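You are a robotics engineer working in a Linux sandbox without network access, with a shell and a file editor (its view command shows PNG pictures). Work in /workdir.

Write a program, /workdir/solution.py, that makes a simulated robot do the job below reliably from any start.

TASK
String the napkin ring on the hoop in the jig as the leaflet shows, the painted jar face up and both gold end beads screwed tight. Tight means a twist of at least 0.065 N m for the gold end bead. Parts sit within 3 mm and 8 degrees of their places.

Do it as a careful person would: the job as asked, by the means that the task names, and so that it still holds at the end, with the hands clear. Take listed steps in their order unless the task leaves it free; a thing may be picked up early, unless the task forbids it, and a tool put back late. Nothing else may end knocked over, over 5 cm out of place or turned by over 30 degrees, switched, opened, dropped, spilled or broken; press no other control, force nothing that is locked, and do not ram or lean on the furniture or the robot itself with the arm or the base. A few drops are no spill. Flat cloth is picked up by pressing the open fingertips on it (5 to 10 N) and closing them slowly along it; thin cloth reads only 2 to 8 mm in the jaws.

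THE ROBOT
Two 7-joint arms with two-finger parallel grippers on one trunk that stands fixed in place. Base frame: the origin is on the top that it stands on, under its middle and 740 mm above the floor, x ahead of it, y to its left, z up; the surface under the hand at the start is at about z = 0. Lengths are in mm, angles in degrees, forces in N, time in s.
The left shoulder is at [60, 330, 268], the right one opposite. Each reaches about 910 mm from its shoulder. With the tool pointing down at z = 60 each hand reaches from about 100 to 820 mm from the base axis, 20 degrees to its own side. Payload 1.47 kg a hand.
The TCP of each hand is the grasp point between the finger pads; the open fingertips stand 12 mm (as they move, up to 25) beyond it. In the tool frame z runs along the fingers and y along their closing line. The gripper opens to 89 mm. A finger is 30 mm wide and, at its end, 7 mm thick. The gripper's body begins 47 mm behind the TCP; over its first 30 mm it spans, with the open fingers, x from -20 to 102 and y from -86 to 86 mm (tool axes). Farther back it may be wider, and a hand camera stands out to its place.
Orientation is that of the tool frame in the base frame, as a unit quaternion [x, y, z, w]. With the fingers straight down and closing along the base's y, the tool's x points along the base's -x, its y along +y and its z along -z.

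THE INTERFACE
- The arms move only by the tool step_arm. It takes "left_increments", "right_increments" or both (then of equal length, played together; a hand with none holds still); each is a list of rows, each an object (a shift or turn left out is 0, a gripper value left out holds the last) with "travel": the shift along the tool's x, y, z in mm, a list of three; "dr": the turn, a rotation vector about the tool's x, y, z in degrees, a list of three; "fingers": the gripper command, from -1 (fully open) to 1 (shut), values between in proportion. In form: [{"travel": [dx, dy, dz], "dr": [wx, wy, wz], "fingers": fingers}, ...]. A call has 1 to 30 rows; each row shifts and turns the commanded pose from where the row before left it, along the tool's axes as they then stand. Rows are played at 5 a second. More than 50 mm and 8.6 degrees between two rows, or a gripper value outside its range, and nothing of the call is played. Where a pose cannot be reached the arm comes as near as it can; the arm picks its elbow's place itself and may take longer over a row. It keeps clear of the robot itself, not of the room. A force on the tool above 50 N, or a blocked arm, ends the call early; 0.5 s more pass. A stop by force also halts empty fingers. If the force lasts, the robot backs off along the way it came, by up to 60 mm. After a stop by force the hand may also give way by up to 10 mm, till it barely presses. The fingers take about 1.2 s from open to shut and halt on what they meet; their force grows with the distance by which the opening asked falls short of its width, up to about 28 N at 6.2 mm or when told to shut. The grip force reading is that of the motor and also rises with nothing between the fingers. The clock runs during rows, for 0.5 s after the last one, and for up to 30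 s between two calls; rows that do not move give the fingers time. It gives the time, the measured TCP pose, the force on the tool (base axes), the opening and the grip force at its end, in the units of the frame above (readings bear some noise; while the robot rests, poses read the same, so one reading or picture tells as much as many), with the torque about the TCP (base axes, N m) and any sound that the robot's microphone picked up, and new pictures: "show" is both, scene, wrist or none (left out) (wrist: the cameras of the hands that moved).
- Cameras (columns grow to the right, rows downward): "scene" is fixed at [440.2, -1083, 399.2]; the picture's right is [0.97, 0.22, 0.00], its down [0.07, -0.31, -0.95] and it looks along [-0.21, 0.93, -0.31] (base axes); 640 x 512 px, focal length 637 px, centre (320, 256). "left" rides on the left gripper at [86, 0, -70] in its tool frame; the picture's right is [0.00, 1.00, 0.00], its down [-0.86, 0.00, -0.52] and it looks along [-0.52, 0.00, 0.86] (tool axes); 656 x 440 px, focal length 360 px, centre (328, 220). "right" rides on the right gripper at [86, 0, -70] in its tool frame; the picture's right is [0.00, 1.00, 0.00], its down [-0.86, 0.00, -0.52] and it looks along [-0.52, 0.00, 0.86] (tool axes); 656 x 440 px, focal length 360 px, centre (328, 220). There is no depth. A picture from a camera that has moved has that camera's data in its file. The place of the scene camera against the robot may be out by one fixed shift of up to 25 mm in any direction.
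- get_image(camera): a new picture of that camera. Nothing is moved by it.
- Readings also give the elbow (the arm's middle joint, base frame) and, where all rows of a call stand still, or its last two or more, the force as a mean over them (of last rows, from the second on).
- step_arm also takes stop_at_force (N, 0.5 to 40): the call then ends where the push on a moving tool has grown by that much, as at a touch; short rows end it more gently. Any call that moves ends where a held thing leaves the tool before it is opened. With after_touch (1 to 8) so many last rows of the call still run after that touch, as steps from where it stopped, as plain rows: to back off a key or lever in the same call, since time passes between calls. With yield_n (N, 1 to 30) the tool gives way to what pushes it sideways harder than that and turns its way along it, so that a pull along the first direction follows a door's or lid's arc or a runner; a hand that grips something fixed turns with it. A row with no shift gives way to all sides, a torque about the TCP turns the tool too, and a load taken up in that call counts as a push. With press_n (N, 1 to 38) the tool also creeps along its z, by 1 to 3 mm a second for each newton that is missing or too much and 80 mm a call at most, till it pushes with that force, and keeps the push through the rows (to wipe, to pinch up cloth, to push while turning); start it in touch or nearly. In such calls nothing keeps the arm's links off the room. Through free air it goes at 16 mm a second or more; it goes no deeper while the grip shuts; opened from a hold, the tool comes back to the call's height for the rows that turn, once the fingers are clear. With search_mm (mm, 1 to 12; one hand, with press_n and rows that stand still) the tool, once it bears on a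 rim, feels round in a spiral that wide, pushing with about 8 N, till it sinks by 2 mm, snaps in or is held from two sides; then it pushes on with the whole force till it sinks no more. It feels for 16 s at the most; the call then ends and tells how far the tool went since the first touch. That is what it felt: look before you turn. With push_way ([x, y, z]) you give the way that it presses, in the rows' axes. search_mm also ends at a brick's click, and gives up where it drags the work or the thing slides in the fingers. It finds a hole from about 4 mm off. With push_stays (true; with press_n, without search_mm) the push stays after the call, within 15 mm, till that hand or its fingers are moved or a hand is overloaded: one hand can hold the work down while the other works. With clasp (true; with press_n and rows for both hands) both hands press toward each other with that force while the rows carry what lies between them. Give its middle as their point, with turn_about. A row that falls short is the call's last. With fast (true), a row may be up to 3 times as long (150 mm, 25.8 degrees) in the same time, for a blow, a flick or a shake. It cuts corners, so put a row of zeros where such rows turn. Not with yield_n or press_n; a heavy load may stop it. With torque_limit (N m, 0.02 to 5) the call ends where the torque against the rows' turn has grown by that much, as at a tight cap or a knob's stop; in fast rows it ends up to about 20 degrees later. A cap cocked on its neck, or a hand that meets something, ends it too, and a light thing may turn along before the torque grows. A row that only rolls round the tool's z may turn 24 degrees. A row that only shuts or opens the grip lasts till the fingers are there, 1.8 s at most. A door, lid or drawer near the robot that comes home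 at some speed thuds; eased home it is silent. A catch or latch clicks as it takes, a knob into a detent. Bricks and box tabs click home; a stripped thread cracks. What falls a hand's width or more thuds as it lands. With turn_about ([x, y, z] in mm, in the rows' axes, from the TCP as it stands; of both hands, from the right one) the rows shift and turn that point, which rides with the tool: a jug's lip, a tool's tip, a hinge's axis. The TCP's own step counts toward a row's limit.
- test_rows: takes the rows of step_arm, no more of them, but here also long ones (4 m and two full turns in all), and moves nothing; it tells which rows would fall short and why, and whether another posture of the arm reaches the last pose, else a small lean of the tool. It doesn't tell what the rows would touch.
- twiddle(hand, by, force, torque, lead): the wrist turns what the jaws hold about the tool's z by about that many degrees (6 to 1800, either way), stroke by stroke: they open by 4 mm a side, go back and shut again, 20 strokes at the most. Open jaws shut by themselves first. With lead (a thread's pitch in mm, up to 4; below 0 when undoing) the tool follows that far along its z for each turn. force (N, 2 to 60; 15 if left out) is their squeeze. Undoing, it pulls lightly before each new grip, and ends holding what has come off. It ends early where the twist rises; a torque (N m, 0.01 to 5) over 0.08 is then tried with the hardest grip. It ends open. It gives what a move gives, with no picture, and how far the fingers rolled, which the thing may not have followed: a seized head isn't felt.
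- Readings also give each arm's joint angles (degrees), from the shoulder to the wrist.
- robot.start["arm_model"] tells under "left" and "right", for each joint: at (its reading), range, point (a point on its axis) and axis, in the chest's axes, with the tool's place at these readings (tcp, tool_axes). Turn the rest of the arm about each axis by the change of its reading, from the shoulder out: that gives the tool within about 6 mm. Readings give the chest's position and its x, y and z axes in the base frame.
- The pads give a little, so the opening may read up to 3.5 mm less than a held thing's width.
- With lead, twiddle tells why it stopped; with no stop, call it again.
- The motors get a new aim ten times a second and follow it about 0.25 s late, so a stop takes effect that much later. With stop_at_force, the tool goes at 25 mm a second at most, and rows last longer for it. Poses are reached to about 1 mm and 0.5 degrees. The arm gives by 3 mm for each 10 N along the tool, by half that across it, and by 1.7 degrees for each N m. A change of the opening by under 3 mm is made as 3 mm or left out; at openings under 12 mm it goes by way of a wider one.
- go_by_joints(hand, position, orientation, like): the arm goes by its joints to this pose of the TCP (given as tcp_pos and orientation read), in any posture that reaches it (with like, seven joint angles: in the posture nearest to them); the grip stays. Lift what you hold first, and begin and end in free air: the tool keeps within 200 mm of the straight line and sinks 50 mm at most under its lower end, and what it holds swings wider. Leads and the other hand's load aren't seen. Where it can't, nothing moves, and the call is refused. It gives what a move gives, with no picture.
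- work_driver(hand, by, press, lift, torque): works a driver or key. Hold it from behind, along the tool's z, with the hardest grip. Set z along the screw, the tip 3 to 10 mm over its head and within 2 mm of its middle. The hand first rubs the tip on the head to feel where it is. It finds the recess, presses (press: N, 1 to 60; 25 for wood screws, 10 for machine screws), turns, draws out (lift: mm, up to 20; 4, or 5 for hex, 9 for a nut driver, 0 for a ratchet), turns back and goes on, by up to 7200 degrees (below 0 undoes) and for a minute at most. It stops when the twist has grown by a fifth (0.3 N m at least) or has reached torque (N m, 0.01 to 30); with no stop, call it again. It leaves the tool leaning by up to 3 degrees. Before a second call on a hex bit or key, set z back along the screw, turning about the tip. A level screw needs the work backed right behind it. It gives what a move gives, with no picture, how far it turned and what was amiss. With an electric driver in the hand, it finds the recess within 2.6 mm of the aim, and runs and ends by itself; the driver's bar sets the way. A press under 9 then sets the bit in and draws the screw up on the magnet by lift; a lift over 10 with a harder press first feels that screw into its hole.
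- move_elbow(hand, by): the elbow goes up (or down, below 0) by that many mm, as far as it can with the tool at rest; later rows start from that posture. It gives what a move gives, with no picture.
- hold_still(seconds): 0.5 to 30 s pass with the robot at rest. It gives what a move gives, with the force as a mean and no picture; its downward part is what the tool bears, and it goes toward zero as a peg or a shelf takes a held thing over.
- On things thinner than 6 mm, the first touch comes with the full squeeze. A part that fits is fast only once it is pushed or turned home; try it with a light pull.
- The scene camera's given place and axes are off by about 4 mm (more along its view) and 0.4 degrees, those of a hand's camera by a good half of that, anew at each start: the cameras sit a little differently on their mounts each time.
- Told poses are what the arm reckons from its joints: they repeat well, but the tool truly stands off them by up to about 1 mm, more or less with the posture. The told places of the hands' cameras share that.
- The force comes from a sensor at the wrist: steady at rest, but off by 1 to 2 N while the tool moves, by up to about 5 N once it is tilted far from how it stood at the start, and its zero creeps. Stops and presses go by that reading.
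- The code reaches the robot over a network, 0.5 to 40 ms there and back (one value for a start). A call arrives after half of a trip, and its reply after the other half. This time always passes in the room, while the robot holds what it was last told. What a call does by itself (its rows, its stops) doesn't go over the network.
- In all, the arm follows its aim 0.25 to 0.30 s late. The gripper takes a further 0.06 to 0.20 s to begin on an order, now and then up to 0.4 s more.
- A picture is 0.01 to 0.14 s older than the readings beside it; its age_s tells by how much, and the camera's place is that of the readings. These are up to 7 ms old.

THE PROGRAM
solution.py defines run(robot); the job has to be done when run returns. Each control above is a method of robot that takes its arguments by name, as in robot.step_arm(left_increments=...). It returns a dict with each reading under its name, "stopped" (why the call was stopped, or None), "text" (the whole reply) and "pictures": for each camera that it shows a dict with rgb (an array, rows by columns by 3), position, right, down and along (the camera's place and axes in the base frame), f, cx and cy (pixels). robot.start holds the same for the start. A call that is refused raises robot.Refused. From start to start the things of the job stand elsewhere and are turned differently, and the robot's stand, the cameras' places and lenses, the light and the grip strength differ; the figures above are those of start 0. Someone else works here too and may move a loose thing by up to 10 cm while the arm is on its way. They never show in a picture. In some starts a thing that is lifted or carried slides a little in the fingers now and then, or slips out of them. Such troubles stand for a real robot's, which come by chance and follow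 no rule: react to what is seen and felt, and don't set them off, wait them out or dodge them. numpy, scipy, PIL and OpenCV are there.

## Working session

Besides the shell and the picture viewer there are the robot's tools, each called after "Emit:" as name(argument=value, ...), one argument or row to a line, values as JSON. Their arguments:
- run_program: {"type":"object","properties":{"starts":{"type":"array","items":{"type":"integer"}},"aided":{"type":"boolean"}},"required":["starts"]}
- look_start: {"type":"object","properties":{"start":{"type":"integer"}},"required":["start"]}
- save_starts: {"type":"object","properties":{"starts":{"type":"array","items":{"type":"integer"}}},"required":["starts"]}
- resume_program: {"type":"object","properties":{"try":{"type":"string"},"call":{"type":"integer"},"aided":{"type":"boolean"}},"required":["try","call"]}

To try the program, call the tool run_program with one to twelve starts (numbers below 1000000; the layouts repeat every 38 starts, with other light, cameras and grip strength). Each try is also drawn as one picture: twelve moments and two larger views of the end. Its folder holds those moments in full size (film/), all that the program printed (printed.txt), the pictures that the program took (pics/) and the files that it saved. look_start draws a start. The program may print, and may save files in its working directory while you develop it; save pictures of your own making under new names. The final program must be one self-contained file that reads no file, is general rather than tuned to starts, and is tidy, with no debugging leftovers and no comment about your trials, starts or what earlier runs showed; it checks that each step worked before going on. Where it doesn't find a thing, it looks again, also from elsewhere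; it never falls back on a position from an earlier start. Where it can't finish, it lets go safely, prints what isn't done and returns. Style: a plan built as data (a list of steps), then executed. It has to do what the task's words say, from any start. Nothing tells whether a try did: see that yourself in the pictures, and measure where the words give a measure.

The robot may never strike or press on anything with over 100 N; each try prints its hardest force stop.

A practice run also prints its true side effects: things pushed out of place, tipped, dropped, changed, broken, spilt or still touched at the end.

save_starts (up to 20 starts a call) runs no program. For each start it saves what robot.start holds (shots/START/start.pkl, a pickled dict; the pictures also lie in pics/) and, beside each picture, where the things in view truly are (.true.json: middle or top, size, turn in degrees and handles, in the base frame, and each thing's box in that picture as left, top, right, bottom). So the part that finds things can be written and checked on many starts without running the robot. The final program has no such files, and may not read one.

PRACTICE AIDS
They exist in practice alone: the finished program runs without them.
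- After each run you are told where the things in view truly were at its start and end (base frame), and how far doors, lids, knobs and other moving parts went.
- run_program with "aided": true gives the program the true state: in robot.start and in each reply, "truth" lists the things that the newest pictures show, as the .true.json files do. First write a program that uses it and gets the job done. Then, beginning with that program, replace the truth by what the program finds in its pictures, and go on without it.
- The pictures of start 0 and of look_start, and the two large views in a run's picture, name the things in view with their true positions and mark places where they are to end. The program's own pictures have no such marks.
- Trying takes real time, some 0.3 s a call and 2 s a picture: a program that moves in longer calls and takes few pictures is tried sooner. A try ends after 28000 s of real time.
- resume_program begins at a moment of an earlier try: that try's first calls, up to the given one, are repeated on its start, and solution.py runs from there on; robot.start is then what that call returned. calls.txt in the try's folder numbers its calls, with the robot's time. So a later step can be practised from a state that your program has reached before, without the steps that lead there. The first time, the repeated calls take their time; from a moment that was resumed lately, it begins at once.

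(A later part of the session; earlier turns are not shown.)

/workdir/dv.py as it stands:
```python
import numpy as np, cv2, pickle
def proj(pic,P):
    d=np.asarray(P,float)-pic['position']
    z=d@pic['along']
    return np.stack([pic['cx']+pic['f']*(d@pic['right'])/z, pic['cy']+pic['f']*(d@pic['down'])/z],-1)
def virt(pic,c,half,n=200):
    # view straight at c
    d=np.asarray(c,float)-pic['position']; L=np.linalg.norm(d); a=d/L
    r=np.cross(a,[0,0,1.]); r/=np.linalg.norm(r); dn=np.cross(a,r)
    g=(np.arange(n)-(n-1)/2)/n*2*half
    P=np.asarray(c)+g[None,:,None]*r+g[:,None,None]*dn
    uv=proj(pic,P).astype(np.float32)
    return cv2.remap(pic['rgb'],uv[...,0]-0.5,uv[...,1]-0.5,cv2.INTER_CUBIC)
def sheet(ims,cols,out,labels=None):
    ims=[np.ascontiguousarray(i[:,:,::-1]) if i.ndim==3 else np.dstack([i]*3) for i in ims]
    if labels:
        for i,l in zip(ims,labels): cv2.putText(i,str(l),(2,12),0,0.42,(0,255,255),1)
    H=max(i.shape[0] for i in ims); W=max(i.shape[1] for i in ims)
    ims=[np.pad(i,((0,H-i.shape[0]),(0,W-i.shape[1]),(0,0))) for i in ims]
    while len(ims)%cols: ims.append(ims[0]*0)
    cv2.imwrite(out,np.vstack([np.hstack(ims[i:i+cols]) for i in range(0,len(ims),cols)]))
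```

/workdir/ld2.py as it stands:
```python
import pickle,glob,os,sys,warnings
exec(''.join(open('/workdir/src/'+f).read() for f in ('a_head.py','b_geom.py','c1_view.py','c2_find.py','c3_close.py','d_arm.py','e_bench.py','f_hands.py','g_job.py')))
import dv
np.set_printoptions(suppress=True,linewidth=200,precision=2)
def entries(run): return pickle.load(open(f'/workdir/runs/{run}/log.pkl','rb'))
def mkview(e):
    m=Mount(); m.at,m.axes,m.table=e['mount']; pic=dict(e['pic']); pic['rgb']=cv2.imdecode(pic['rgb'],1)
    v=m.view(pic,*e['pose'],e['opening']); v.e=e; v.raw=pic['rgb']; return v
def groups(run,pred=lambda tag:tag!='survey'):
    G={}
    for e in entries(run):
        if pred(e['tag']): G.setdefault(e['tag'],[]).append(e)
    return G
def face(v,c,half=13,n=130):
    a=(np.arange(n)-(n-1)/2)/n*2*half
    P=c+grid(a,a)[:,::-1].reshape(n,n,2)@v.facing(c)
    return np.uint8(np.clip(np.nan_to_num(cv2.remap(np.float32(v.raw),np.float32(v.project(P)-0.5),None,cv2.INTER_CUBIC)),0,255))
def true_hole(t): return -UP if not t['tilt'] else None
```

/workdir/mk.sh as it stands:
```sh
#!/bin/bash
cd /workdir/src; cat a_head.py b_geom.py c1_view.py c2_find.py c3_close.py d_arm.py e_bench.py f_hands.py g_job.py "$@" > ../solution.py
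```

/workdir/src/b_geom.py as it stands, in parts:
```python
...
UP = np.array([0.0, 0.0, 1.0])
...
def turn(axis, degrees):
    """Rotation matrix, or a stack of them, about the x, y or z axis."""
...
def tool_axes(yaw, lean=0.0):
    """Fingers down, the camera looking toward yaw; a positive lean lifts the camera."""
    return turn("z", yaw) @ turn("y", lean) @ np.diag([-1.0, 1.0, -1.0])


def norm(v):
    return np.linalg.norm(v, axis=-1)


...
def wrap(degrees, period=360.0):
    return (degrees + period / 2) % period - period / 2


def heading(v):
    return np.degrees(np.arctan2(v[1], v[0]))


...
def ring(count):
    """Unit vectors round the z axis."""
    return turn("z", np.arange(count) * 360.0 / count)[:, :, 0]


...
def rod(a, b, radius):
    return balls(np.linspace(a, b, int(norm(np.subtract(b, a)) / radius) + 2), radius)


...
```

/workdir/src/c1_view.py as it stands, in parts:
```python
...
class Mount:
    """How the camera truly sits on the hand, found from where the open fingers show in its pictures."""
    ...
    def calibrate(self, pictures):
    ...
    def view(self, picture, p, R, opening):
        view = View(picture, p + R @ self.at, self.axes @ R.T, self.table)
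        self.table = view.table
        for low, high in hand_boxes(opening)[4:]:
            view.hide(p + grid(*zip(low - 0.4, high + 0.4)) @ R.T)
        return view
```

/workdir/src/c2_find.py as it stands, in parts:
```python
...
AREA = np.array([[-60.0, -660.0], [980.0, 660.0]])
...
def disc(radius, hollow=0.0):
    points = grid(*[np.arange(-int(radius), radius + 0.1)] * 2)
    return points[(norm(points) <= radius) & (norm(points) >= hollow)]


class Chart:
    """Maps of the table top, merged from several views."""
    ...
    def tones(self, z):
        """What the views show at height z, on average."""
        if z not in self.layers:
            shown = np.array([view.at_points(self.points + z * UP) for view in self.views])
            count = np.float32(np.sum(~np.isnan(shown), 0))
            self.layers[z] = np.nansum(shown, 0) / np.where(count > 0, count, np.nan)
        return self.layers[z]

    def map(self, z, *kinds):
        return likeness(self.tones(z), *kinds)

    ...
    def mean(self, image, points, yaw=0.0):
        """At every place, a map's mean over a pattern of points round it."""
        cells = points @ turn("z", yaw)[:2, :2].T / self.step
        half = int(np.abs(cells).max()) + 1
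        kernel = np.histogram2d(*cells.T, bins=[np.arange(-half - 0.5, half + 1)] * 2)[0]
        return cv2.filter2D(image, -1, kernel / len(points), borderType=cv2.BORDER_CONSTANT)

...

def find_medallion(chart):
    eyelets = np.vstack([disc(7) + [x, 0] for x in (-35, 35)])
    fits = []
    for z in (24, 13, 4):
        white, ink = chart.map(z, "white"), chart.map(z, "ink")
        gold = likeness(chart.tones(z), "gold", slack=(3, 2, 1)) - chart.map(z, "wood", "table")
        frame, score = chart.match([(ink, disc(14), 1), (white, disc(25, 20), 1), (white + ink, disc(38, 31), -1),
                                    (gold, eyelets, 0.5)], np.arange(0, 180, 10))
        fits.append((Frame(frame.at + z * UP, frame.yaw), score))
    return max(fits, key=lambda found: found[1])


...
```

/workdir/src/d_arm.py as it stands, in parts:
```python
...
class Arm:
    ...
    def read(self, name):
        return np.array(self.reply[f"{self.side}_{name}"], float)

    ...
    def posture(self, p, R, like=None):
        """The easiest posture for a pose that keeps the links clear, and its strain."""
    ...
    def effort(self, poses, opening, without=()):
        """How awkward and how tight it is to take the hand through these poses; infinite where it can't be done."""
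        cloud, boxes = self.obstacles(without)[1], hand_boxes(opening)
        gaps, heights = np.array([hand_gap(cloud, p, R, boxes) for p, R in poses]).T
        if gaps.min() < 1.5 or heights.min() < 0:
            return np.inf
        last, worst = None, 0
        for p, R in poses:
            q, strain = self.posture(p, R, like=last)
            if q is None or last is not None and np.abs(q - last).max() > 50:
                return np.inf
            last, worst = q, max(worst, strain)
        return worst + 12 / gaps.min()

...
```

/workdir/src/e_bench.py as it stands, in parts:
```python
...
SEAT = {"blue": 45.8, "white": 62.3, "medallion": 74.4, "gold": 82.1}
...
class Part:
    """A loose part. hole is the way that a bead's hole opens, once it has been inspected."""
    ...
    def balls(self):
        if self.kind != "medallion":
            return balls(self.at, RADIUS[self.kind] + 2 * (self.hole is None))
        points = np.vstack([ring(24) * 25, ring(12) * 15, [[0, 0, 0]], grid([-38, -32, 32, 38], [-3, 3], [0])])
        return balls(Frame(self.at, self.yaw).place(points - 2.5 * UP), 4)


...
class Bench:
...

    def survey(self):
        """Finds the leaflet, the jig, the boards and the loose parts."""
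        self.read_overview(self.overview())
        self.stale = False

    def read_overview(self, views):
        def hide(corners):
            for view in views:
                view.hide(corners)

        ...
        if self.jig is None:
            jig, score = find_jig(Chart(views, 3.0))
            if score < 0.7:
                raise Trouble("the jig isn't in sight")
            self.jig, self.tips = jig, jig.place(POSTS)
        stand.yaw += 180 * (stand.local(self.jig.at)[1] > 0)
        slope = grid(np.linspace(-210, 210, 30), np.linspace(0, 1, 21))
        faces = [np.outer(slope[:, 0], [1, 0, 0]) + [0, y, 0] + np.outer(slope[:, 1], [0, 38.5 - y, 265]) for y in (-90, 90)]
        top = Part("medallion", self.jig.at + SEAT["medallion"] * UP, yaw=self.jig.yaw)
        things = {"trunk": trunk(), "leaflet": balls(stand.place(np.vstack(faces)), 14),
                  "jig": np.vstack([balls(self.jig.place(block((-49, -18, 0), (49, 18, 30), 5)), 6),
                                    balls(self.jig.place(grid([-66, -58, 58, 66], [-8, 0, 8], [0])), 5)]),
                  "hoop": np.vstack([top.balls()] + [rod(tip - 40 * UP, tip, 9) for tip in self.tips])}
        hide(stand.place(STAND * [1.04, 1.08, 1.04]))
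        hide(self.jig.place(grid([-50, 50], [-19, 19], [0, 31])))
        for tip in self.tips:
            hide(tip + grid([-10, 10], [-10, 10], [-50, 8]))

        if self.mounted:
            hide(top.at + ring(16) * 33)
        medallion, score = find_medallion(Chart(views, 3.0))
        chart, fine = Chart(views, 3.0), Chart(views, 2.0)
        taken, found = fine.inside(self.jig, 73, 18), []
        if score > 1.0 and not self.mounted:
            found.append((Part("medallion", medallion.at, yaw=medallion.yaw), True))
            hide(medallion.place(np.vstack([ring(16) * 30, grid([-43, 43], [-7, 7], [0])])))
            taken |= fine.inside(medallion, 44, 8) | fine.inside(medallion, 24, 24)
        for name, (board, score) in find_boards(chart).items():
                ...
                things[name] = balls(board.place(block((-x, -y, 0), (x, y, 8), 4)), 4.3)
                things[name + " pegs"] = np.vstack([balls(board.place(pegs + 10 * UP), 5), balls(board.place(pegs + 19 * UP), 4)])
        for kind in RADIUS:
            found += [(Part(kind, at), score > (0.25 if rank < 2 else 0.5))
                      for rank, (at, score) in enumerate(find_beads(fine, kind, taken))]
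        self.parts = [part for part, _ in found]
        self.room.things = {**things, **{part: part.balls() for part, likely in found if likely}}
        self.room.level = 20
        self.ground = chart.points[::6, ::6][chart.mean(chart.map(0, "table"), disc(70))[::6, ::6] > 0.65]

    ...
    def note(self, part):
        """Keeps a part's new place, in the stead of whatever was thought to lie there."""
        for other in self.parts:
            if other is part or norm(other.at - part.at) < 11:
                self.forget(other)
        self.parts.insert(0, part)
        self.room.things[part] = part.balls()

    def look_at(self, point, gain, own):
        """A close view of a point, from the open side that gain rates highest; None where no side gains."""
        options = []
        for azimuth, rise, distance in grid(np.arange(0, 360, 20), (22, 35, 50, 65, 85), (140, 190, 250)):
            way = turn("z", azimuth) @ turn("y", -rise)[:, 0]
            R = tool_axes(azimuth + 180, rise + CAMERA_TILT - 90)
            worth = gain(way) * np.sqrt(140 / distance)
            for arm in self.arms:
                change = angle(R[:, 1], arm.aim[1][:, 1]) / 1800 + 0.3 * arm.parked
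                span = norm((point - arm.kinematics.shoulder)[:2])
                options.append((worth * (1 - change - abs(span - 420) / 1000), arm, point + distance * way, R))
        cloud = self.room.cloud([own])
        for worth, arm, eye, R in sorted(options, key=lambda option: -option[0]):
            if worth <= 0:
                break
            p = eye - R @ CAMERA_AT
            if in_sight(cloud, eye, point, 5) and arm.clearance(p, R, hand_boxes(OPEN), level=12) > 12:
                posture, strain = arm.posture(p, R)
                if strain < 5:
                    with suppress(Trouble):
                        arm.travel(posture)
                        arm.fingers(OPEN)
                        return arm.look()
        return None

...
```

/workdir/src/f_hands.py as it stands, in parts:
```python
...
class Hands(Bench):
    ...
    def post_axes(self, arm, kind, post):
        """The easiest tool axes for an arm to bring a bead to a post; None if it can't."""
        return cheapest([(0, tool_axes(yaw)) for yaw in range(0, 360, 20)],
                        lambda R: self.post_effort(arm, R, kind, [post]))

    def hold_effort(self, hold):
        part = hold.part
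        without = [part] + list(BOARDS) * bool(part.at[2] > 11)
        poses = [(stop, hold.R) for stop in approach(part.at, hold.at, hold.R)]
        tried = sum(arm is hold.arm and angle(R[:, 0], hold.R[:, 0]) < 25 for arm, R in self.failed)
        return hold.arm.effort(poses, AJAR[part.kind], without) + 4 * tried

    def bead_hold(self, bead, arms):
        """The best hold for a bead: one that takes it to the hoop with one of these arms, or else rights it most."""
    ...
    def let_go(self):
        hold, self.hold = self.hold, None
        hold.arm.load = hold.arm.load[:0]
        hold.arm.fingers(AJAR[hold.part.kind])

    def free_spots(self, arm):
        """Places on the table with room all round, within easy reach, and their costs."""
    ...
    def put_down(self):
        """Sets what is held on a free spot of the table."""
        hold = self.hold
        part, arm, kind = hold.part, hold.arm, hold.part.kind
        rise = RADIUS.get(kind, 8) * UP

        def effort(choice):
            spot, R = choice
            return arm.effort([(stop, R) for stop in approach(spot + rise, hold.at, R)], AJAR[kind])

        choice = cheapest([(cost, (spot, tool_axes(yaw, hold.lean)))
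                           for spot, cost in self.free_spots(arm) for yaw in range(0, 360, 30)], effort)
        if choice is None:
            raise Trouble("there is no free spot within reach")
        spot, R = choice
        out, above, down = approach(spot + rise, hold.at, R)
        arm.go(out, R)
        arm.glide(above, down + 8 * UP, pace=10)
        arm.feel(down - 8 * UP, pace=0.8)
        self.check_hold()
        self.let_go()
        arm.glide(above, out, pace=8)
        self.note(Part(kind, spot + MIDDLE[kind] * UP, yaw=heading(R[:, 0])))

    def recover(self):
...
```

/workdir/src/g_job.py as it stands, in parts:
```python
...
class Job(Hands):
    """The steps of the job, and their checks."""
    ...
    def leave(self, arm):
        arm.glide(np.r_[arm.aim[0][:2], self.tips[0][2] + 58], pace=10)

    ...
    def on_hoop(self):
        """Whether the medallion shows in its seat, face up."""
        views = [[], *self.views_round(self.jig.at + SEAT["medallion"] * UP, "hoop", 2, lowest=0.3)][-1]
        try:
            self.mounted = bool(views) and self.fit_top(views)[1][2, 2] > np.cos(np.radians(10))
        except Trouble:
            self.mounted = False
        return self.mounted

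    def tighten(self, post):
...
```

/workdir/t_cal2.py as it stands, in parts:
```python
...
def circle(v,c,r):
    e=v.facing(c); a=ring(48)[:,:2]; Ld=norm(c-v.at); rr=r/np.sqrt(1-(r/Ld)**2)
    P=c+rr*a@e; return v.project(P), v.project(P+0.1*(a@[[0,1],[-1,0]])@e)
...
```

```bash
cd /workdir; cat > t_plan.py <<'E'
exec(open("ld2.py").read())
import time
class Fake:
    def __init__(s,st): s.start=st
def load(f):
    log,truth,st=pickle.load(open(f,'rb')); views=[]
    for side in ('left','right'):
        m=Mount(); m.calibrate([p for s,p,r in log if s==side])
        for s,p,r in log:
            if s==side: views.append(m.view(p,np.array(r[s+'_tcp_pos']),Rotation.from_quat(r[s+'_orientation']).as_matrix(),88.8))
    return views,truth,st
def ax(R): return None if R is None else f"y{heading(np.cross(R[:,1],UP)):.0f}/l{np.degrees(np.arctan2(R[2,0],-R[2,2])):.0f}"
ims=[]
for f in sorted(glob.glob('runs/010_*/log.pkl'))[int(sys.argv[1]):int(sys.argv[2])]:
    views,truth,st=load(f); j=Job(Fake(st))
    for arm in j.arms:
        arm.rest_posture=arm.posture(arm.kinematics.shoulder*[1,1,0]+[220,arm.sign*250,350],tool_axes(-arm.sign*150))[0]; arm.parked=True
    j.read_overview(views); t0=time.time()
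    m=[p for p in j.parts if p.kind=='medallion']; tm=[t for t in truth if 'jar' in t['name']][0]
    print(f[9:17],'jig',j.jig.at[:2],j.jig.yaw,'med',[(p.at-tm['centre'],wrap(p.yaw-tm['yaw'],180)) for p in m])
    print('   posts',[(a.side,k,[ax(j.post_axes(a,k,p)) for p in (0,1)]) for a in j.arms for k in('blue','gold')],'%.1fs'%(time.time()-t0))
    arms=[a for a in j.arms if j.post_axes(a,'gold',0) is not None]
    seen=set()
    for t in truth:
        k=t['name'].split()[0]; c=np.array(t['centre'],float)
        if k not in('blue','white','gold') or tuple(c) in seen: continue
        seen.add(tuple(c)); b=Part(k,c,turn('z',t['yaw'])@turn('y',t['tilt'])@-UP); j.note(b); t0=time.time()
        try: h=j.bead_hold(b,arms); print('  ',k,c,t['tilt'],h.arm.side,ax(h.R),h.at,h.lean,h.direct,'eff %.1f'%j.hold_effort(h),'%.1fs'%(time.time()-t0))
        except Trouble as e: print('  ',k,c,'!!!',e)
    ch=Chart(views,3.0); im=np.uint8(np.clip(np.nan_to_num(np.exp(ch.tones(0)[...,0]))*130,0,255)); im=np.dstack([im]*3)
    for g in j.ground: cv2.circle(im,tuple(((g[:2]-AREA[0])/3).astype(int)[::-1].tolist()),1,(0,200,0),-1)
    for a,col in zip(j.arms,((255,0,0),(0,0,255))):
        for g,c in j.free_spots(a): cv2.circle(im,tuple(((g[:2]-AREA[0])/3).astype(int)[::-1].tolist()),3,col,1)
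    ims.append(im[::-1,::-1])
dv.sheet(ims,3,f'v/a.png')
E
python3 t_plan.py 0 6
```

```text
start114 jig [ 306. -210.] 134.4 med [(array([-1.,  1.,  2.]), np.float64(-1.0))]
   posts [('left', 'blue', ['y80/l0', 'y-160/l0']), ('left', 'gold', ['y80/l0', 'y80/l0']), ('right', 'blue', ['y160/l0', 'y160/l0']), ('right', 'gold', ['y180/l0', 'y180/l0'])] 1.7s
   white [ 50. -98.   8.] 0 left y60/l0 [ 0.    0.   19.14] 0.0 True eff 0.9 0.1s
   blue [ 209. -228.    8.] 0 left y0/l0 [ 0.    0.   19.14] 0.0 True eff 0.7 0.1s
   blue [186.  23.   8.] 0 right y-135/l0 [ 0.    0.   19.14] 0.0 True eff 2.3 0.2s
   white [ 434. -195.    8.] 0 left y45/l0 [ 0.    0.   19.14] 0.0 True eff 0.6 0.1s
   gold [ 383. -301.    6.] 0 left y0/l0 [ 0.   0.  21.7] 0.0 True eff 0.5 0.1s
   gold [ 496. -490.    7.] 90 right y39/l-5 [-11.5   0.   21.8] 70.0 False eff 0.6 0.1s
start115 jig [435.  81.] 0.0 med [(array([-2.,  1.,  2.]), np.float64(1.0))]
   posts [('left', 'blue', ['y-120/l0', 'y180/l0']), ('left', 'gold', ['y140/l0', 'y120/l0']), ('right', 'blue', ['y180/l0', 'y180/l0']), ('right', 'gold', ['y0/l0', 'y0/l0'])] 1.3s
   white [682.  62.  16.] 0 left y105/l0 [ 0.    0.   19.14] 0.0 True eff 5.0 0.2s
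   blue [690. 161.   8.] 0 left y30/l0 [ 0.    0.   19.14] 0.0 True eff 0.9 0.1s
   blue [756.   9.   8.] 0 left y105/l20 [-10.5    0.    20.84] 20.0 False eff 0.9 0.7s
   white [479.  43.   8.] 0 left y135/l-5 [-10.5    0.    20.84] -5.0 False eff 1.8 0.7s
   gold [362.  47.   6.] 0 left y60/l0 [ 0.   0.  21.7] 0.0 True eff 2.5 0.1s
   gold [312. 179.   6.] 0 left y0/l0 [ 0.   0.  21.7] 0.0 True eff 0.7 0.0s
start116 jig [465. -81.] -1.2000000000000002 med [(array([1., 0., 2.]), np.float64(-1.0))]
   posts [('left', 'blue', ['y180/l0', 'y180/l0']), ('left', 'gold', ['y100/l0', 'y120/l0']), ('right', 'blue', ['y-80/l0', 'y180/l0']), ('right', 'gold', ['y-140/l0', 'y180/l0'])] 1.2s
   white [ 270. -167.   22.] 0 left y150/l0 [ 0.    0.   19.14] 0.0 True eff 1.2 0.3s
   blue [ 320. -166.   22.] 0 left y135/l0 [ 0.    0.   19.14] 0.0 True eff 1.2 0.4s
   blue [206.  12.   8.] 0 right y165/l0 [ 0.    0.   19.14] 0.0 True eff 3.4 0.2s
   white [625.  52.   8.] 0 left y15/l0 [ 0.    0.   19.14] 0.0 True eff 0.5 0.1s
   gold [525.  13.   6.] 0 left y0/l0 [ 0.   0.  21.7] 0.0 True eff 0.7 0.0s
   gold [ 530. -244.   14.] 0 right y90/l0 [ 0.   0.  21.7] 0.0 True eff 0.8 0.1s
start117 jig [537.  81.] -1.2000000000000002 med [(array([-2.,  1.,  2.]), np.float64(0.0))]
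   posts [('left', 'blue', ['y180/l0', 'y180/l0']), ('left', 'gold', ['y120/l0', 'y120/l0']), ('right', 'blue', ['y180/l0', 'y180/l0']), ('right', 'gold', ['y0/l0', 'y0/l0'])] 1.2s
   white [727. 196.   8.] 180 left y31/l0 [10.5   0.   20.84] 0.0 False eff 1.8 0.8s
   blue [611. 155.  16.] 0 left y-135/l0 [ 0.    0.   19.14] 0.0 True eff 3.2 0.2s
   blue [786. -25.   8.] 0 left y-45/l-25 [10.5   0.   20.84] -25.0 False eff 1.0 0.8s
   white [588.   3.   8.] 0 left y75/l0 [ 0.    0.   19.14] 0.0 True eff 0.9 0.1s
   gold [399. 162.   6.] 0 left y75/l0 [ 0.   0.  21.7] 0.0 True eff 0.9 0.1s
   gold [330.   4.   6.] 0 right y-150/l-25 [11.5  0.  21.8] -25.0 False eff 1.5 1.1s
start118 jig [219.  33.] 90.0 med [(array([-3., -3.,  2.]), np.float64(-1.0))]
   posts [('left', 'blue', ['y20/l0', 'y-120/l0']), ('left', 'gold', ['y100/l0', 'y100/l0']), ('right', 'blue', ['y-140/l0', 'y-160/l0']), ('right', 'gold', ['y0/l0', 'y0/l0'])] 1.2s
   white [244. 303.  22.] 0 right y-75/l0 [ 0.    0.   19.14] 0.0 True eff 1.1 0.5s
   blue [256. 255.  22.] 0 right y-75/l0 [ 0.    0.   19.14] 0.0 True eff 1.1 0.4s
   blue [294. 316.  22.] 0 right y-75/l0 [ 0.    0.   19.14] 0.0 True eff 1.1 0.5s
   white [345. 208.  16.] 0 right y-15/l0 [ 0.    0.   19.14] 0.0 True eff 0.9 0.2s
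   gold [188.  34.   6.] !!! no hand can get at the gold bead
   gold [321. -61.   6.] 0 left y0/l0 [ 0.   0.  21.7] 0.0 True eff 0.4 0.0s
start120 jig [534.  81.] -1.2000000000000002 med [(array([0., 0., 2.]), np.float64(1.0))]
   posts [('left', 'blue', ['y180/l0', 'y180/l0']), ('left', 'gold', ['y120/l0', 'y120/l0']), ('right', 'blue', ['y180/l0', 'y180/l0']), ('right', 'gold', ['y0/l0', 'y0/l0'])] 0.8s
   white [702. 198.  22.] 0 left y-150/l0 [ 0.    0.   19.14] 0.0 True eff 1.1 0.2s
   blue [653. 207.  22.] 0 left y-150/l0 [ 0.    0.   19.14] 0.0 True eff 1.1 0.2s
   blue [708. 125.  16.] 0 left y135/l0 [ 0.    0.   19.14] 0.0 True eff 0.9 0.1s
   white [449. 125.   8.] 66 right y-173/l8 [-10.5    0.    20.84] 70.0 False eff 1.4 0.1s
   gold [571.  40.   6.] 0 left y105/l-5 [-11.5   0.   21.8] -5.0 False eff 0.9 0.2s
   gold [260.  84.   6.] 0 left y0/l0 [ 0.   0.  21.7] 0.0 True eff 0.5 0.0s
```

View /workdir/v/a.png

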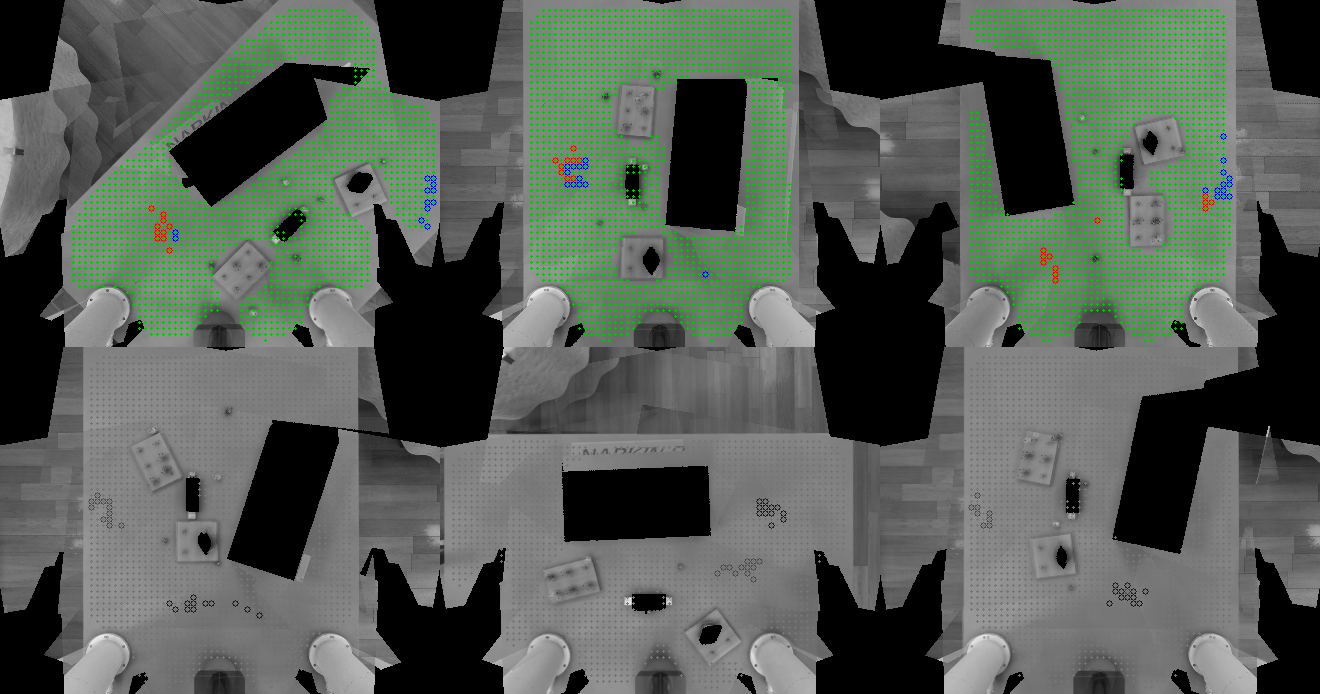

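```bash
cd /workdir; python3 - <<'E'
s=open('src/c2_find.py').read()
s=s.replace('''def find_medallion(chart):''','''def find_ground(chart):
    """Points of the bare table top, well inside its edges."""
    bare = chart.mean(chart.map(0, "table"), disc(15)) > 0.5
    labels, _ = ndimage.label(bare)
    top = np.argwhere(labels == 1 + np.argmax(np.bincount(labels.ravel())[1:]))
    inside = cv2.fillConvexPoly(np.zeros(bare.shape, np.uint8), cv2.convexHull(np.int32(top[:, ::-1])), 1)
    safe = ndimage.distance_transform_edt(np.pad(inside, 1))[1:-1, 1:-1] * chart.step > 100
    return chart.points[::6, ::6][(safe & ndimage.binary_erosion(bare, iterations=8))[::6, ::6]]


def find_medallion(chart):''')
open('src/c2_find.py','w').write(s)
s=open('src/e_bench.py').read()
s=s.replace('''chart.points[::6, ::6][chart.mean(chart.map(0, "table"), disc(70))[::6, ::6] > 0.65]''','find_ground(chart)')
s=s.replace('''        top = Part("medallion", self.jig.at + SEAT["medallion"] * UP, yaw=self.jig.yaw)
''','')
s=s.replace('''np.vstack([top.balls()] + [rod(tip - 40 * UP, tip, 9) for tip in self.tips])}''','self.hoop()}')
s=s.replace('''hide(top.at + ring(16) * 33)''','''hide(self.jig.at + SEAT["medallion"] * UP + ring(16) * 33)''')
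s=s.replace('''    def survey(self):''','''    def hoop(self):
        """The posts with all that may be on them, as an obstacle."""
        top = Part("medallion", self.jig.at + SEAT["medallion"] * UP, yaw=self.jig.yaw)
        return np.vstack([rod(tip - 40 * UP, tip, 9) for tip in self.tips] + [top.balls()] * self.mounted)

    def survey(self):''')
open('src/e_bench.py','w').write(s)
s=open('src/f_hands.py').read()
s=s.replace('''        options = []
        for arm, (at, leans)''','''        options = []
        if bead.kind == "gold" and not self.mounted and norm(bead.at - self.jig.at) < 80:
            arms = []  # the medallion would come to lie over it
        for arm, (at, leans)''')
open('src/f_hands.py','w').write(s)
s=open('src/g_job.py').read()
s=s.replace('''        self.let_go()
        self.leave(arm)

    def on_hoop''','''        self.let_go()
        self.leave(arm)

    def on_hoop''').replace('''            self.mounted = False
        return self.mounted''','''            self.mounted = False
        self.room.things["hoop"] = self.hoop()
        return self.mounted''')
open('src/g_job.py','w').write(s)
s=open('src/d_arm.py').read()
s=s.replace('''        return worst + 12 / gaps.min()''','''        return worst + 12 / gaps.min() + ((norm((p - self.kinematics.shoulder)[:2]) - 400) / 300) ** 2''')
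open('src/d_arm.py','w').write(s)
E
python3 t_plan.py 4 12 | cut -c1-150 | grep -v "True eff [0-2]"
```

```text
start118 jig [219.  33.] 90.0 med [(array([-3., -3.,  2.]), np.float64(-1.0))]
   posts [('left', 'blue', ['y20/l0', 'y-120/l0']), ('left', 'gold', ['y100/l0', 'y100/l0']), ('right', 'blue', ['y-140/l0', 'y-160/l0']), ('right', '
   gold [188.  34.   6.] 0 right y180/l0 [11.5  0.  21.8] 0.0 False eff 1.4 0.6s
start120 jig [534.  81.] -1.2000000000000002 med [(array([0., 0., 2.]), np.float64(1.0))]
   posts [('left', 'blue', ['y180/l0', 'y180/l0']), ('left', 'gold', ['y140/l0', 'y140/l0']), ('right', 'blue', ['y180/l0', 'y180/l0']), ('right', 'go
   white [449. 125.   8.] 66 left y-173/l8 [-10.5    0.    20.84] 70.0 False eff 1.5 0.1s
   gold [571.  40.   6.] 0 left y90/l0 [ 0.   0.  21.7] 0.0 False eff 2.2 0.3s
start123 jig [465. -81.] 0.0 med [(array([-2.,  1.,  2.]), np.float64(1.0))]
   posts [('left', 'blue', ['y180/l0', 'y180/l0']), ('left', 'gold', ['y120/l0', 'y120/l0']), ('right', 'blue', ['y100/l0', 'y180/l0']), ('right', 'go
   blue [207.   1.   8.] 90 left y-108/l-5 [-10.5    0.    20.84] 70.0 False eff 1.8 0.1s
start125 jig [ 240. -279.] 134.4 med [(array([ 0., -5., -9.]), np.float64(-1.0))]
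   posts [('left', 'blue', ['y140/l0', 'y-160/l0']), ('left', 'gold', ['y-140/l0', 'y-140/l0']), ('right', 'blue', ['y-80/l0', 'y-120/l0']), ('right',
   white [ 108. -164.   16.] 114 left y134/l0 [ 0.    0.   19.14] 0.0 False eff 1.4 0.4s
   blue [  32. -203.    8.] 0 left y-165/l-25 [10.5   0.   20.84] -25.0 False eff 4.2 0.9s
   blue [87.  4.  8.] 0 left y45/l60 [-10.5    0.    20.84] 60.0 False eff 3.0 0.8s
   gold [ 249. -447.    6.] 0 right y75/l0 [ 0.   0.  21.7] 0.0 True eff 7.4 0.1s
   gold [ 284. -406.    6.] 129 right y133/l-5 [-11.5   0.   21.8] 70.0 False eff 3.3 0.2s
start128 jig [465. -78.] 0.0 med [(array([-1., -1.,  2.]), np.float64(-1.0))]
   posts [('left', 'blue', ['y180/l0', 'y180/l0']), ('left', 'gold', ['y120/l0', 'y120/l0']), ('right', 'blue', ['y160/l0', 'y180/l0']), ('right', 'go
   gold [491. -22.   6.] 0 right y-105/l0 [ 0.   0.  21.7] 0.0 False eff 0.9 0.2s
   gold [ 655. -175.    7.] 57 right y129/l50 [-11.5   0.   21.8] -5.0 False eff 2.0 0.1s
start129 jig [534.  81.] 0.0 med [(array([-2.,  1.,  2.]), np.float64(-1.0))]
   posts [('left', 'blue', ['y180/l0', 'y180/l0']), ('left', 'gold', ['y140/l0', 'y140/l0']), ('right', 'blue', ['y180/l0', 'y180/l0']), ('right', 'go
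   blue [707.  72.  16.] 0 left y105/l0 [ 0.    0.   19.14] 0.0 True eff 4.5 0.2s
   blue [817. -15.   8.] 0 left y150/l50 [-10.5    0.    20.84] 50.0 False eff 3.7 1.4s
   gold [437.  82.   6.] 180 left y7/l-5 [-11.5   0.   21.8] 70.0 False eff 0.6 0.2s
start130 jig [252. 222.] 45.6 med [(array([-2., -1.,  2.]), np.float64(2.0))]
   posts [('left', 'blue', ['y20/l0', 'y40/l0']), ('left', 'gold', ['y180/l0', 'y-160/l0']), ('right', 'blue', ['y160/l0', 'y160/l0']), ('right', 'gol
   white [477. 425.   8.] 90 left y-149/l-5 [-10.5    0.    20.84] 70.0 False eff 0.4 0.1s
   gold [191. 317.   6.] 0 right y-75/l20 [-11.5   0.   21.8] 20.0 False eff 4.2 0.7s
start132 jig [ 309. -210.] 134.4 med [(array([-2.,  0.,  2.]), np.float64(1.0))]
   posts [('left', 'blue', ['y80/l0', 'y140/l0']), ('left', 'gold', ['y100/l0', 'y100/l0']), ('right', 'blue', ['y160/l0', 'y180/l0']), ('right', 'gol
   blue [ 239. -120.    8.] 114 left y72/l-5 [-10.5    0.    20.84] 60.0 False eff 3.8 0.3s
   blue [73. 27.  8.] 114 right y45/l70 [-10.5    0.    20.84] 8.0 False eff 3.7 0.3s
   gold [ 252. -192.    6.] 0 left y30/l-5 [-11.5   0.   21.8] -5.0 False eff 1.8 0.9s
```

```bash
cd /workdir; ./mk.sh z_dev.py
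```

```text
(no output)
```

Emit:
run_program(
  starts=[2],
  aided=true,
)

```text
start 2: the program crashed; ended at 1530 s after 955 calls; force stops 0; side effects: none; picture: runs/019_start2/film.png
truly, at the start (base frame, mm): white bead middle [270.0, -167.0, 22.0], turned 1.0 degrees; blue bead middle [320.0, -166.0, 22.0], turned 1.0 degrees; blue bead middle [206.0, 12.0, 8.0], turned -143.0 degrees; white bead middle [625.0, 52.0, 8.0], turned 2.0 degrees; jar medallion middle [551.0, -150.0, 22.0], turned 13.0 degrees; gold end bead middle [525.0, 13.0, 6.0], turned -110.0 degrees; gold end bead middle [530.0, -244.0, 14.0], turned 129.0 degrees; brass hoop middle [465.0, -80.0, 46.0], turned 0.0 degrees; napkin ring leaflet middle [560.0, 213.0, 133.0], turned 10.0 degrees; pink bead middle [319.0, -114.0, 22.0], turned 1.0 degrees; pink bead middle [370.0, -165.0, 22.0], turned 1.0 degrees; medallion board middle [558.0, -176.0, 10.0], turned 13.0 degrees; bead board middle [320.0, -140.0, 12.0], turned 1.0 degrees
truly, at the end (base frame, mm): white bead middle [501.0, -79.0, 63.0], turned 147.0 degrees; blue bead middle [500.0, -80.0, 46.0], turned 19.0 degrees; blue bead middle [430.0, -79.0, 46.0], turned -163.0 degrees; white bead middle [430.0, -79.0, 63.0], turned -8.0 degrees; jar medallion middle [465.0, -79.0, 73.0], turned 1.0 degrees; gold end bead middle [525.0, 13.0, 6.0], turned -110.0 degrees; gold end bead middle [530.0, -244.0, 14.0], turned 129.0 degrees; brass hoop middle [465.0, -80.0, 46.0], turned 0.0 degrees; medallion board middle [558.0, -176.0, 10.0], turned 13.0 degrees; pink bead middle [370.0, -165.0, 22.0], turned 1.0 degrees; pink bead middle [319.0, -114.0, 22.0], turned 1.0 degrees; bead board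 middle [320.0, -140.0, 12.0], turned 1.0 degrees; napkin ring leaflet middle [560.0, 213.0, 133.0], turned 10.0 degrees
set the gold end beads out clear of the hoop: no gold part is to be seen
set the gold end beads out clear of the hoop: no gold part is to be seen
set the gold end beads out clear of the hoop: no gold part is to be seen
set the gold end beads out clear of the hoop: no gold part is to be seen
set the gold end beads out clear of the hoop: no gold part is to be seen
set the gold end beads out clear of the hoop: no gold part is to be seen
set the gold end beads out clear of the hoop: no gold part is to be seen
Traceback (most recent call last):
  File "solution.py", line 1653, in run
    try: _run(Spy(robot))
         ~~~~^^^^^^^^^^^^
  File "solution.py", line 1562, in run
    left = list(itertools.dropwhile(lambda step: carry_out(job, step), PLAN))
  File "solution.py", line 1562, in <lambda>
    left = list(itertools.dropwhile(lambda step: carry_out(job, step), PLAN))
                                                 ~~~~~~~~~^^^^^^^^^^^
  File "solution.py", line 1553, in carry_out
    if step.check and step.check(job, *step.arguments):
                      ~~~~~~~~~~^^^^^^^^^^^^^^^^^^^^^^
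  File "solution.py", line 1609, in g
    try: r=f(*a,**k)
           ~^^^^^^^^
  File "solution.py", line 1478, in on_hoop
    self.room.things["hoop"] = self.hoop()
                               ~~~~~~~~~^^
  File "solution.py", line 988, in hoop
    return np.vstack([rod(tip - 40 * UP, tip, 9) for tip in self.tips] + [top.balls()] * self.mounted)
                                                                         ~~~~~~~~~~~~~~^~~~~~~~~~~~~~
TypeError: can't multiply sequence by non-int of type 'numpy.bool'
```

```bash
cd /workdir; wc -l solution.py runs/019_start2/dev.txt; head -70 runs/019_start2/dev.txt | cut -c1-230
```

```text
  1658 solution.py
   620 runs/019_start2/dev.txt
  2278 total
    0 #0  > get_ready 
    9 #4  > survey 
   32 #29  < survey  -> None medallion[ 552. -150.   24.] yaw 14.0 | blue[206.  14.   7.] | blue[ 318. -166.   22.] | blue[ 14. 264.  15.] | blue[504. -48.   7.] | blue[  12. -266.    7.] | white[624.  52.   7.] | white[ 268. -166
   32 #29  > set_out  gold (0 1)
   32 #29   > inspect  gold[524.  14.   7.]
   54 #34    = spot_ball (v12 v13) gold [524.  14.   7.] (12 12 12) -> ([524.   13.    5.7] [0.85 0.64]) 
   54 #34    = fit_ball (v12 v13) gold [524.   13.    5.7] (1 1 1) -> ([524.4   12.79   5.21] 0.62) 
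   54 #34    = find_hole  -> ([0.69 0.14 0.71] 0.10) tilt 135
   60 #38    = spot_ball (v12 v13 v14) gold [524.  14.   7.] (12 12 12) -> ([524.6  12.7   5.6] [0.84 0.63]) 
   60 #38    = fit_ball (v12 v13 v14) gold [524.6  12.7   5.6] (1 1 1) -> ([524.41  12.78   5.19] 0.61) 
   60 #38    = find_hole  -> ([0.69 0.14 0.71] 0.08) tilt 135
   64 #41    = spot_ball (v12 v13 v14 v15) gold [524.  14.   7.] (12 12 12) -> ([524.6  12.7   5.6] [0.85 0.63]) 
   64 #41    = fit_ball (v12 v13 v14 v15) gold [524.6  12.7   5.6] (1 1 1) -> ([524.4   12.78   5.18] 0.66) 
   64 #41    = find_hole  -> ([0.69 0.14 0.71] 0.08) tilt 135
   68 #44    = spot_ball (v12 v13 v14 v15 v16) gold [524.  14.   7.] (12 12 12) -> ([524.3  12.7   5.4] [0.84 0.63]) 
   68 #44    = fit_ball (v12 v13 v14 v15 v16) gold [524.3  12.7   5.4] (1 1 1) -> ([524.39  12.75   5.2 ] 0.62) 
   68 #44    = find_hole  -> ([0.69 0.14 0.71] 0.08) tilt 135
   74 #47    = spot_ball (v12 v13 v14 v15 v16 v17) gold [524.  14.   7.] (12 12 12) -> ([524.7  12.7   5.7] [0.84 0.6 ]) 
   74 #47    = fit_ball (v12 v13 v14 v15 v16 v17) gold [524.7  12.7   5.7] (1 1 1) -> ([524.43  12.75   5.22] 0.59) 
   74 #47    = find_hole  -> ([-0.64  0.5  -0.58] 0.08) tilt 54
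   84 #51    = spot_ball (v12 v13 v14 v15 v16 v17 v18) gold [524.  14.   7.] (12 12 12) -> ([524.7  12.7   5.7] [0.84 0.61]) 
   84 #51    = fit_ball (v12 v13 v14 v15 v16 v17 v18) gold [524.7  12.7   5.7] (1 1 1) -> ([524.35  12.79   5.18] 0.64) 
   84 #51    = find_hole  -> ([0.69 0.24 0.68] 0.09) tilt 133
   90 #54    = spot_ball (v12 v13 v14 v15 v16 v17 v18 v19) gold [524.  14.   7.] (12 12 12) -> ([524.7  12.7   5.7] [0.84 0.59]) 
   90 #54    = fit_ball (v12 v13 v14 v15 v16 v17 v18 v19) gold [524.7  12.7   5.7] (1 1 1) -> ([524.36  12.8    5.19] 0.61) 
   90 #54    = find_hole  -> ([0.69 0.24 0.68] 0.09) tilt 133
   90 #54    = fit_ball (v12 v13 v14 v15 v16 v17 v18 v19) gold [524.36  12.8    5.4 ] (1 1 0.02) -> ([524.41  12.83   5.39] 0.59) 
   90 #54   < inspect  -> True gold[524.4  12.8   5.4] tilt 0 az -180 TRUE gold end  [525, 13, 6] y-110 t0
   90 #54   > inspect  gold[ 528. -242.   15.]
  102 #61    = spot_ball (v20 v21) gold [ 528. -242.   15.] (12 12 12) -> ([ 530.4 -243.4   14. ] [0.38 0.62]) 
  102 #61    = fit_ball (v20 v21) gold [ 530.4 -243.4   14. ] (1 1 1) -> ([ 530.88 -243.62   13.5 ] 0.54) 
  102 #61    = find_hole  -> ([ 0.73 -0.01  0.69] 0.10) tilt 134
  106 #64    = spot_ball (v20 v21 v22) gold [ 528. -242.   15.] (12 12 12) -> ([ 530.  -243.3   14.3] [0.38 0.61]) 
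  106 #64    = fit_ball (v20 v21 v22) gold [ 530.  -243.3   14.3] (1 1 1) -> ([ 529.97 -243.51   13.44] 0.63) 
  106 #64    = find_hole  -> ([ 0.73 -0.01  0.69] 0.08) tilt 134
  112 #67    = spot_ball (v20 v21 v22 v23) gold [ 528. -242.   15.] (12 12 12) -> ([ 530.3 -243.4   14. ] [0.33 0.59]) 
  112 #67   < inspect  -> False gold[ 528. -242.   15.] TRUE gold end  [530, -244, 14] y129 t0
  112 #67   > inspect  gold[ 386. -182.    7.]
  118 #72    = spot_ball (v24 v25) gold [ 386. -182.    7.] (12 12 12) -> ([ 390. -186.    3.] [0.35 0.28]) 
  118 #72    = fit_ball (v24 v25) gold [ 390. -186.    3.] (1 1 1) -> ([ 390.15 -185.62    2.28] 0.43) 
  118 #72    = find_hole  -> ([0.83 0.52 0.19] 0.12) tilt 101
  123 #75    = spot_ball (v24 v25 v26) gold [ 386. -182.    7.] (12 12 12) -> ([ 390.3 -185.7    2.7] [0.34 0.28]) 
  123 #75   < inspect  -> False gold[ 386. -182.    7.] TRUE pink bead [370, -165, 22] y1 t0
  123 #75   > inspect  gold[392. -88.   7.]
  134 #82    = spot_ball (v27 v28) gold [392. -88.   7.] (12 12 12) -> ([399.6 -75.1   0.3] [0.39 0.35]) 
  134 #82    = fit_ball (v27 v28) gold [399.6 -75.1   0.3] (1 1 1) -> ([399.48 -75.35   0.01] 0.36) 
  134 #82    = find_hole  -> ([ 0.73 -0.01  0.69] 0.22) tilt 134
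  138 #86    = spot_ball (v27 v28 v29) gold [392. -88.   7.] (12 12 12) -> ([399.  -74.8   0.7] [0.39 0.31]) 
  138 #86    = fit_ball (v27 v28 v29) gold [399.  -74.8   0.7] (1 1 1) -> ([399.16 -74.9    0.49] 0.37) 
  138 #86    = find_hole  -> ([ 0.69 -0.1   0.72] 0.20) tilt 136
  142 #89    = spot_ball (v27 v28 v29 v30) gold [392. -88.   7.] (12 12 12) -> ([399.4 -74.8   2.2] [0.39 0.29]) 
  142 #89    = fit_ball (v27 v28 v29 v30) gold [399.4 -74.8   2.2] (1 1 1) -> ([399.62 -75.11   1.32] 0.40) 
  142 #89    = find_hole  -> ([ 0.69 -0.1   0.72] 0.20) tilt 136
  150 #93    = spot_ball (v27 v28 v29 v30 v31) gold [392. -88.   7.] (12 12 12) -> ([400.3 -76.6   1.3] [0.38 0.28]) 
  150 #93    = fit_ball (v27 v28 v29 v30 v31) gold [400.3 -76.6   1.3] (1 1 1) -> ([400.44 -76.1    0.97] 0.40) 
  150 #93    = find_hole  -> ([ 0.73 -0.01  0.69] 0.20) tilt 134
  157 #97    = spot_ball (v27 v28 v29 v30 v31 v32) gold [392. -88.   7.] (12 12 12) -> ([400.3 -76.7   1.3] [0.39 0.28]) 
  157 #97    = fit_ball (v27 v28 v29 v30 v31 v32) gold [400.3 -76.7   1.3] (1 1 1) -> ([400.4  -76.21   1.1 ] 0.40) 
  157 #97    = find_hole  -> ([ 0.73 -0.01  0.69] 0.23) tilt 134
  162 #101    = spot_ball (v27 v28 v29 v30 v31 v32 v33) gold [392. -88.   7.] (12 12 12) -> ([400.  -77.    1.6] [0.35 0.25]) 
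  162 #101    = fit_ball (v27 v28 v29 v30 v31 v32 v33) gold [400.  -77.    1.6] (1 1 1) -> ([400.27 -76.92   1.32] 0.30) 
  162 #101    = find_hole  -> ([ 0.73 -0.01  0.69] 0.23) tilt 134
  168 #105    = spot_ball (v27 v28 v29 v30 v31 v32 v33 v34) gold [392. -88.   7.] (12 12 12) -> ([400.  -77.3   1.6] [0.35 0.25]) 
  168 #105   < inspect  -> False gold[392. -88.   7.] TRUE pink bead [319, -114, 22] y1 t0
  168 #105   > inspect  gold[ 550. -116.   15.]
  178 #112    = spot_ball (v35 v36) gold [ 550. -116.   15.] (12 12 12) -> ([ 547.  -128.    21.3] [0.11 0.36]) 
  178 #112   < inspect  -> False gold[ 550. -116.   15.] TRUE jar medal [551, -150, 22] y13 t0
  178 #112   !! set_out no gold part is to be seen
  178 #112  > set_out  gold (0 1)
  178 #112   > survey 
```

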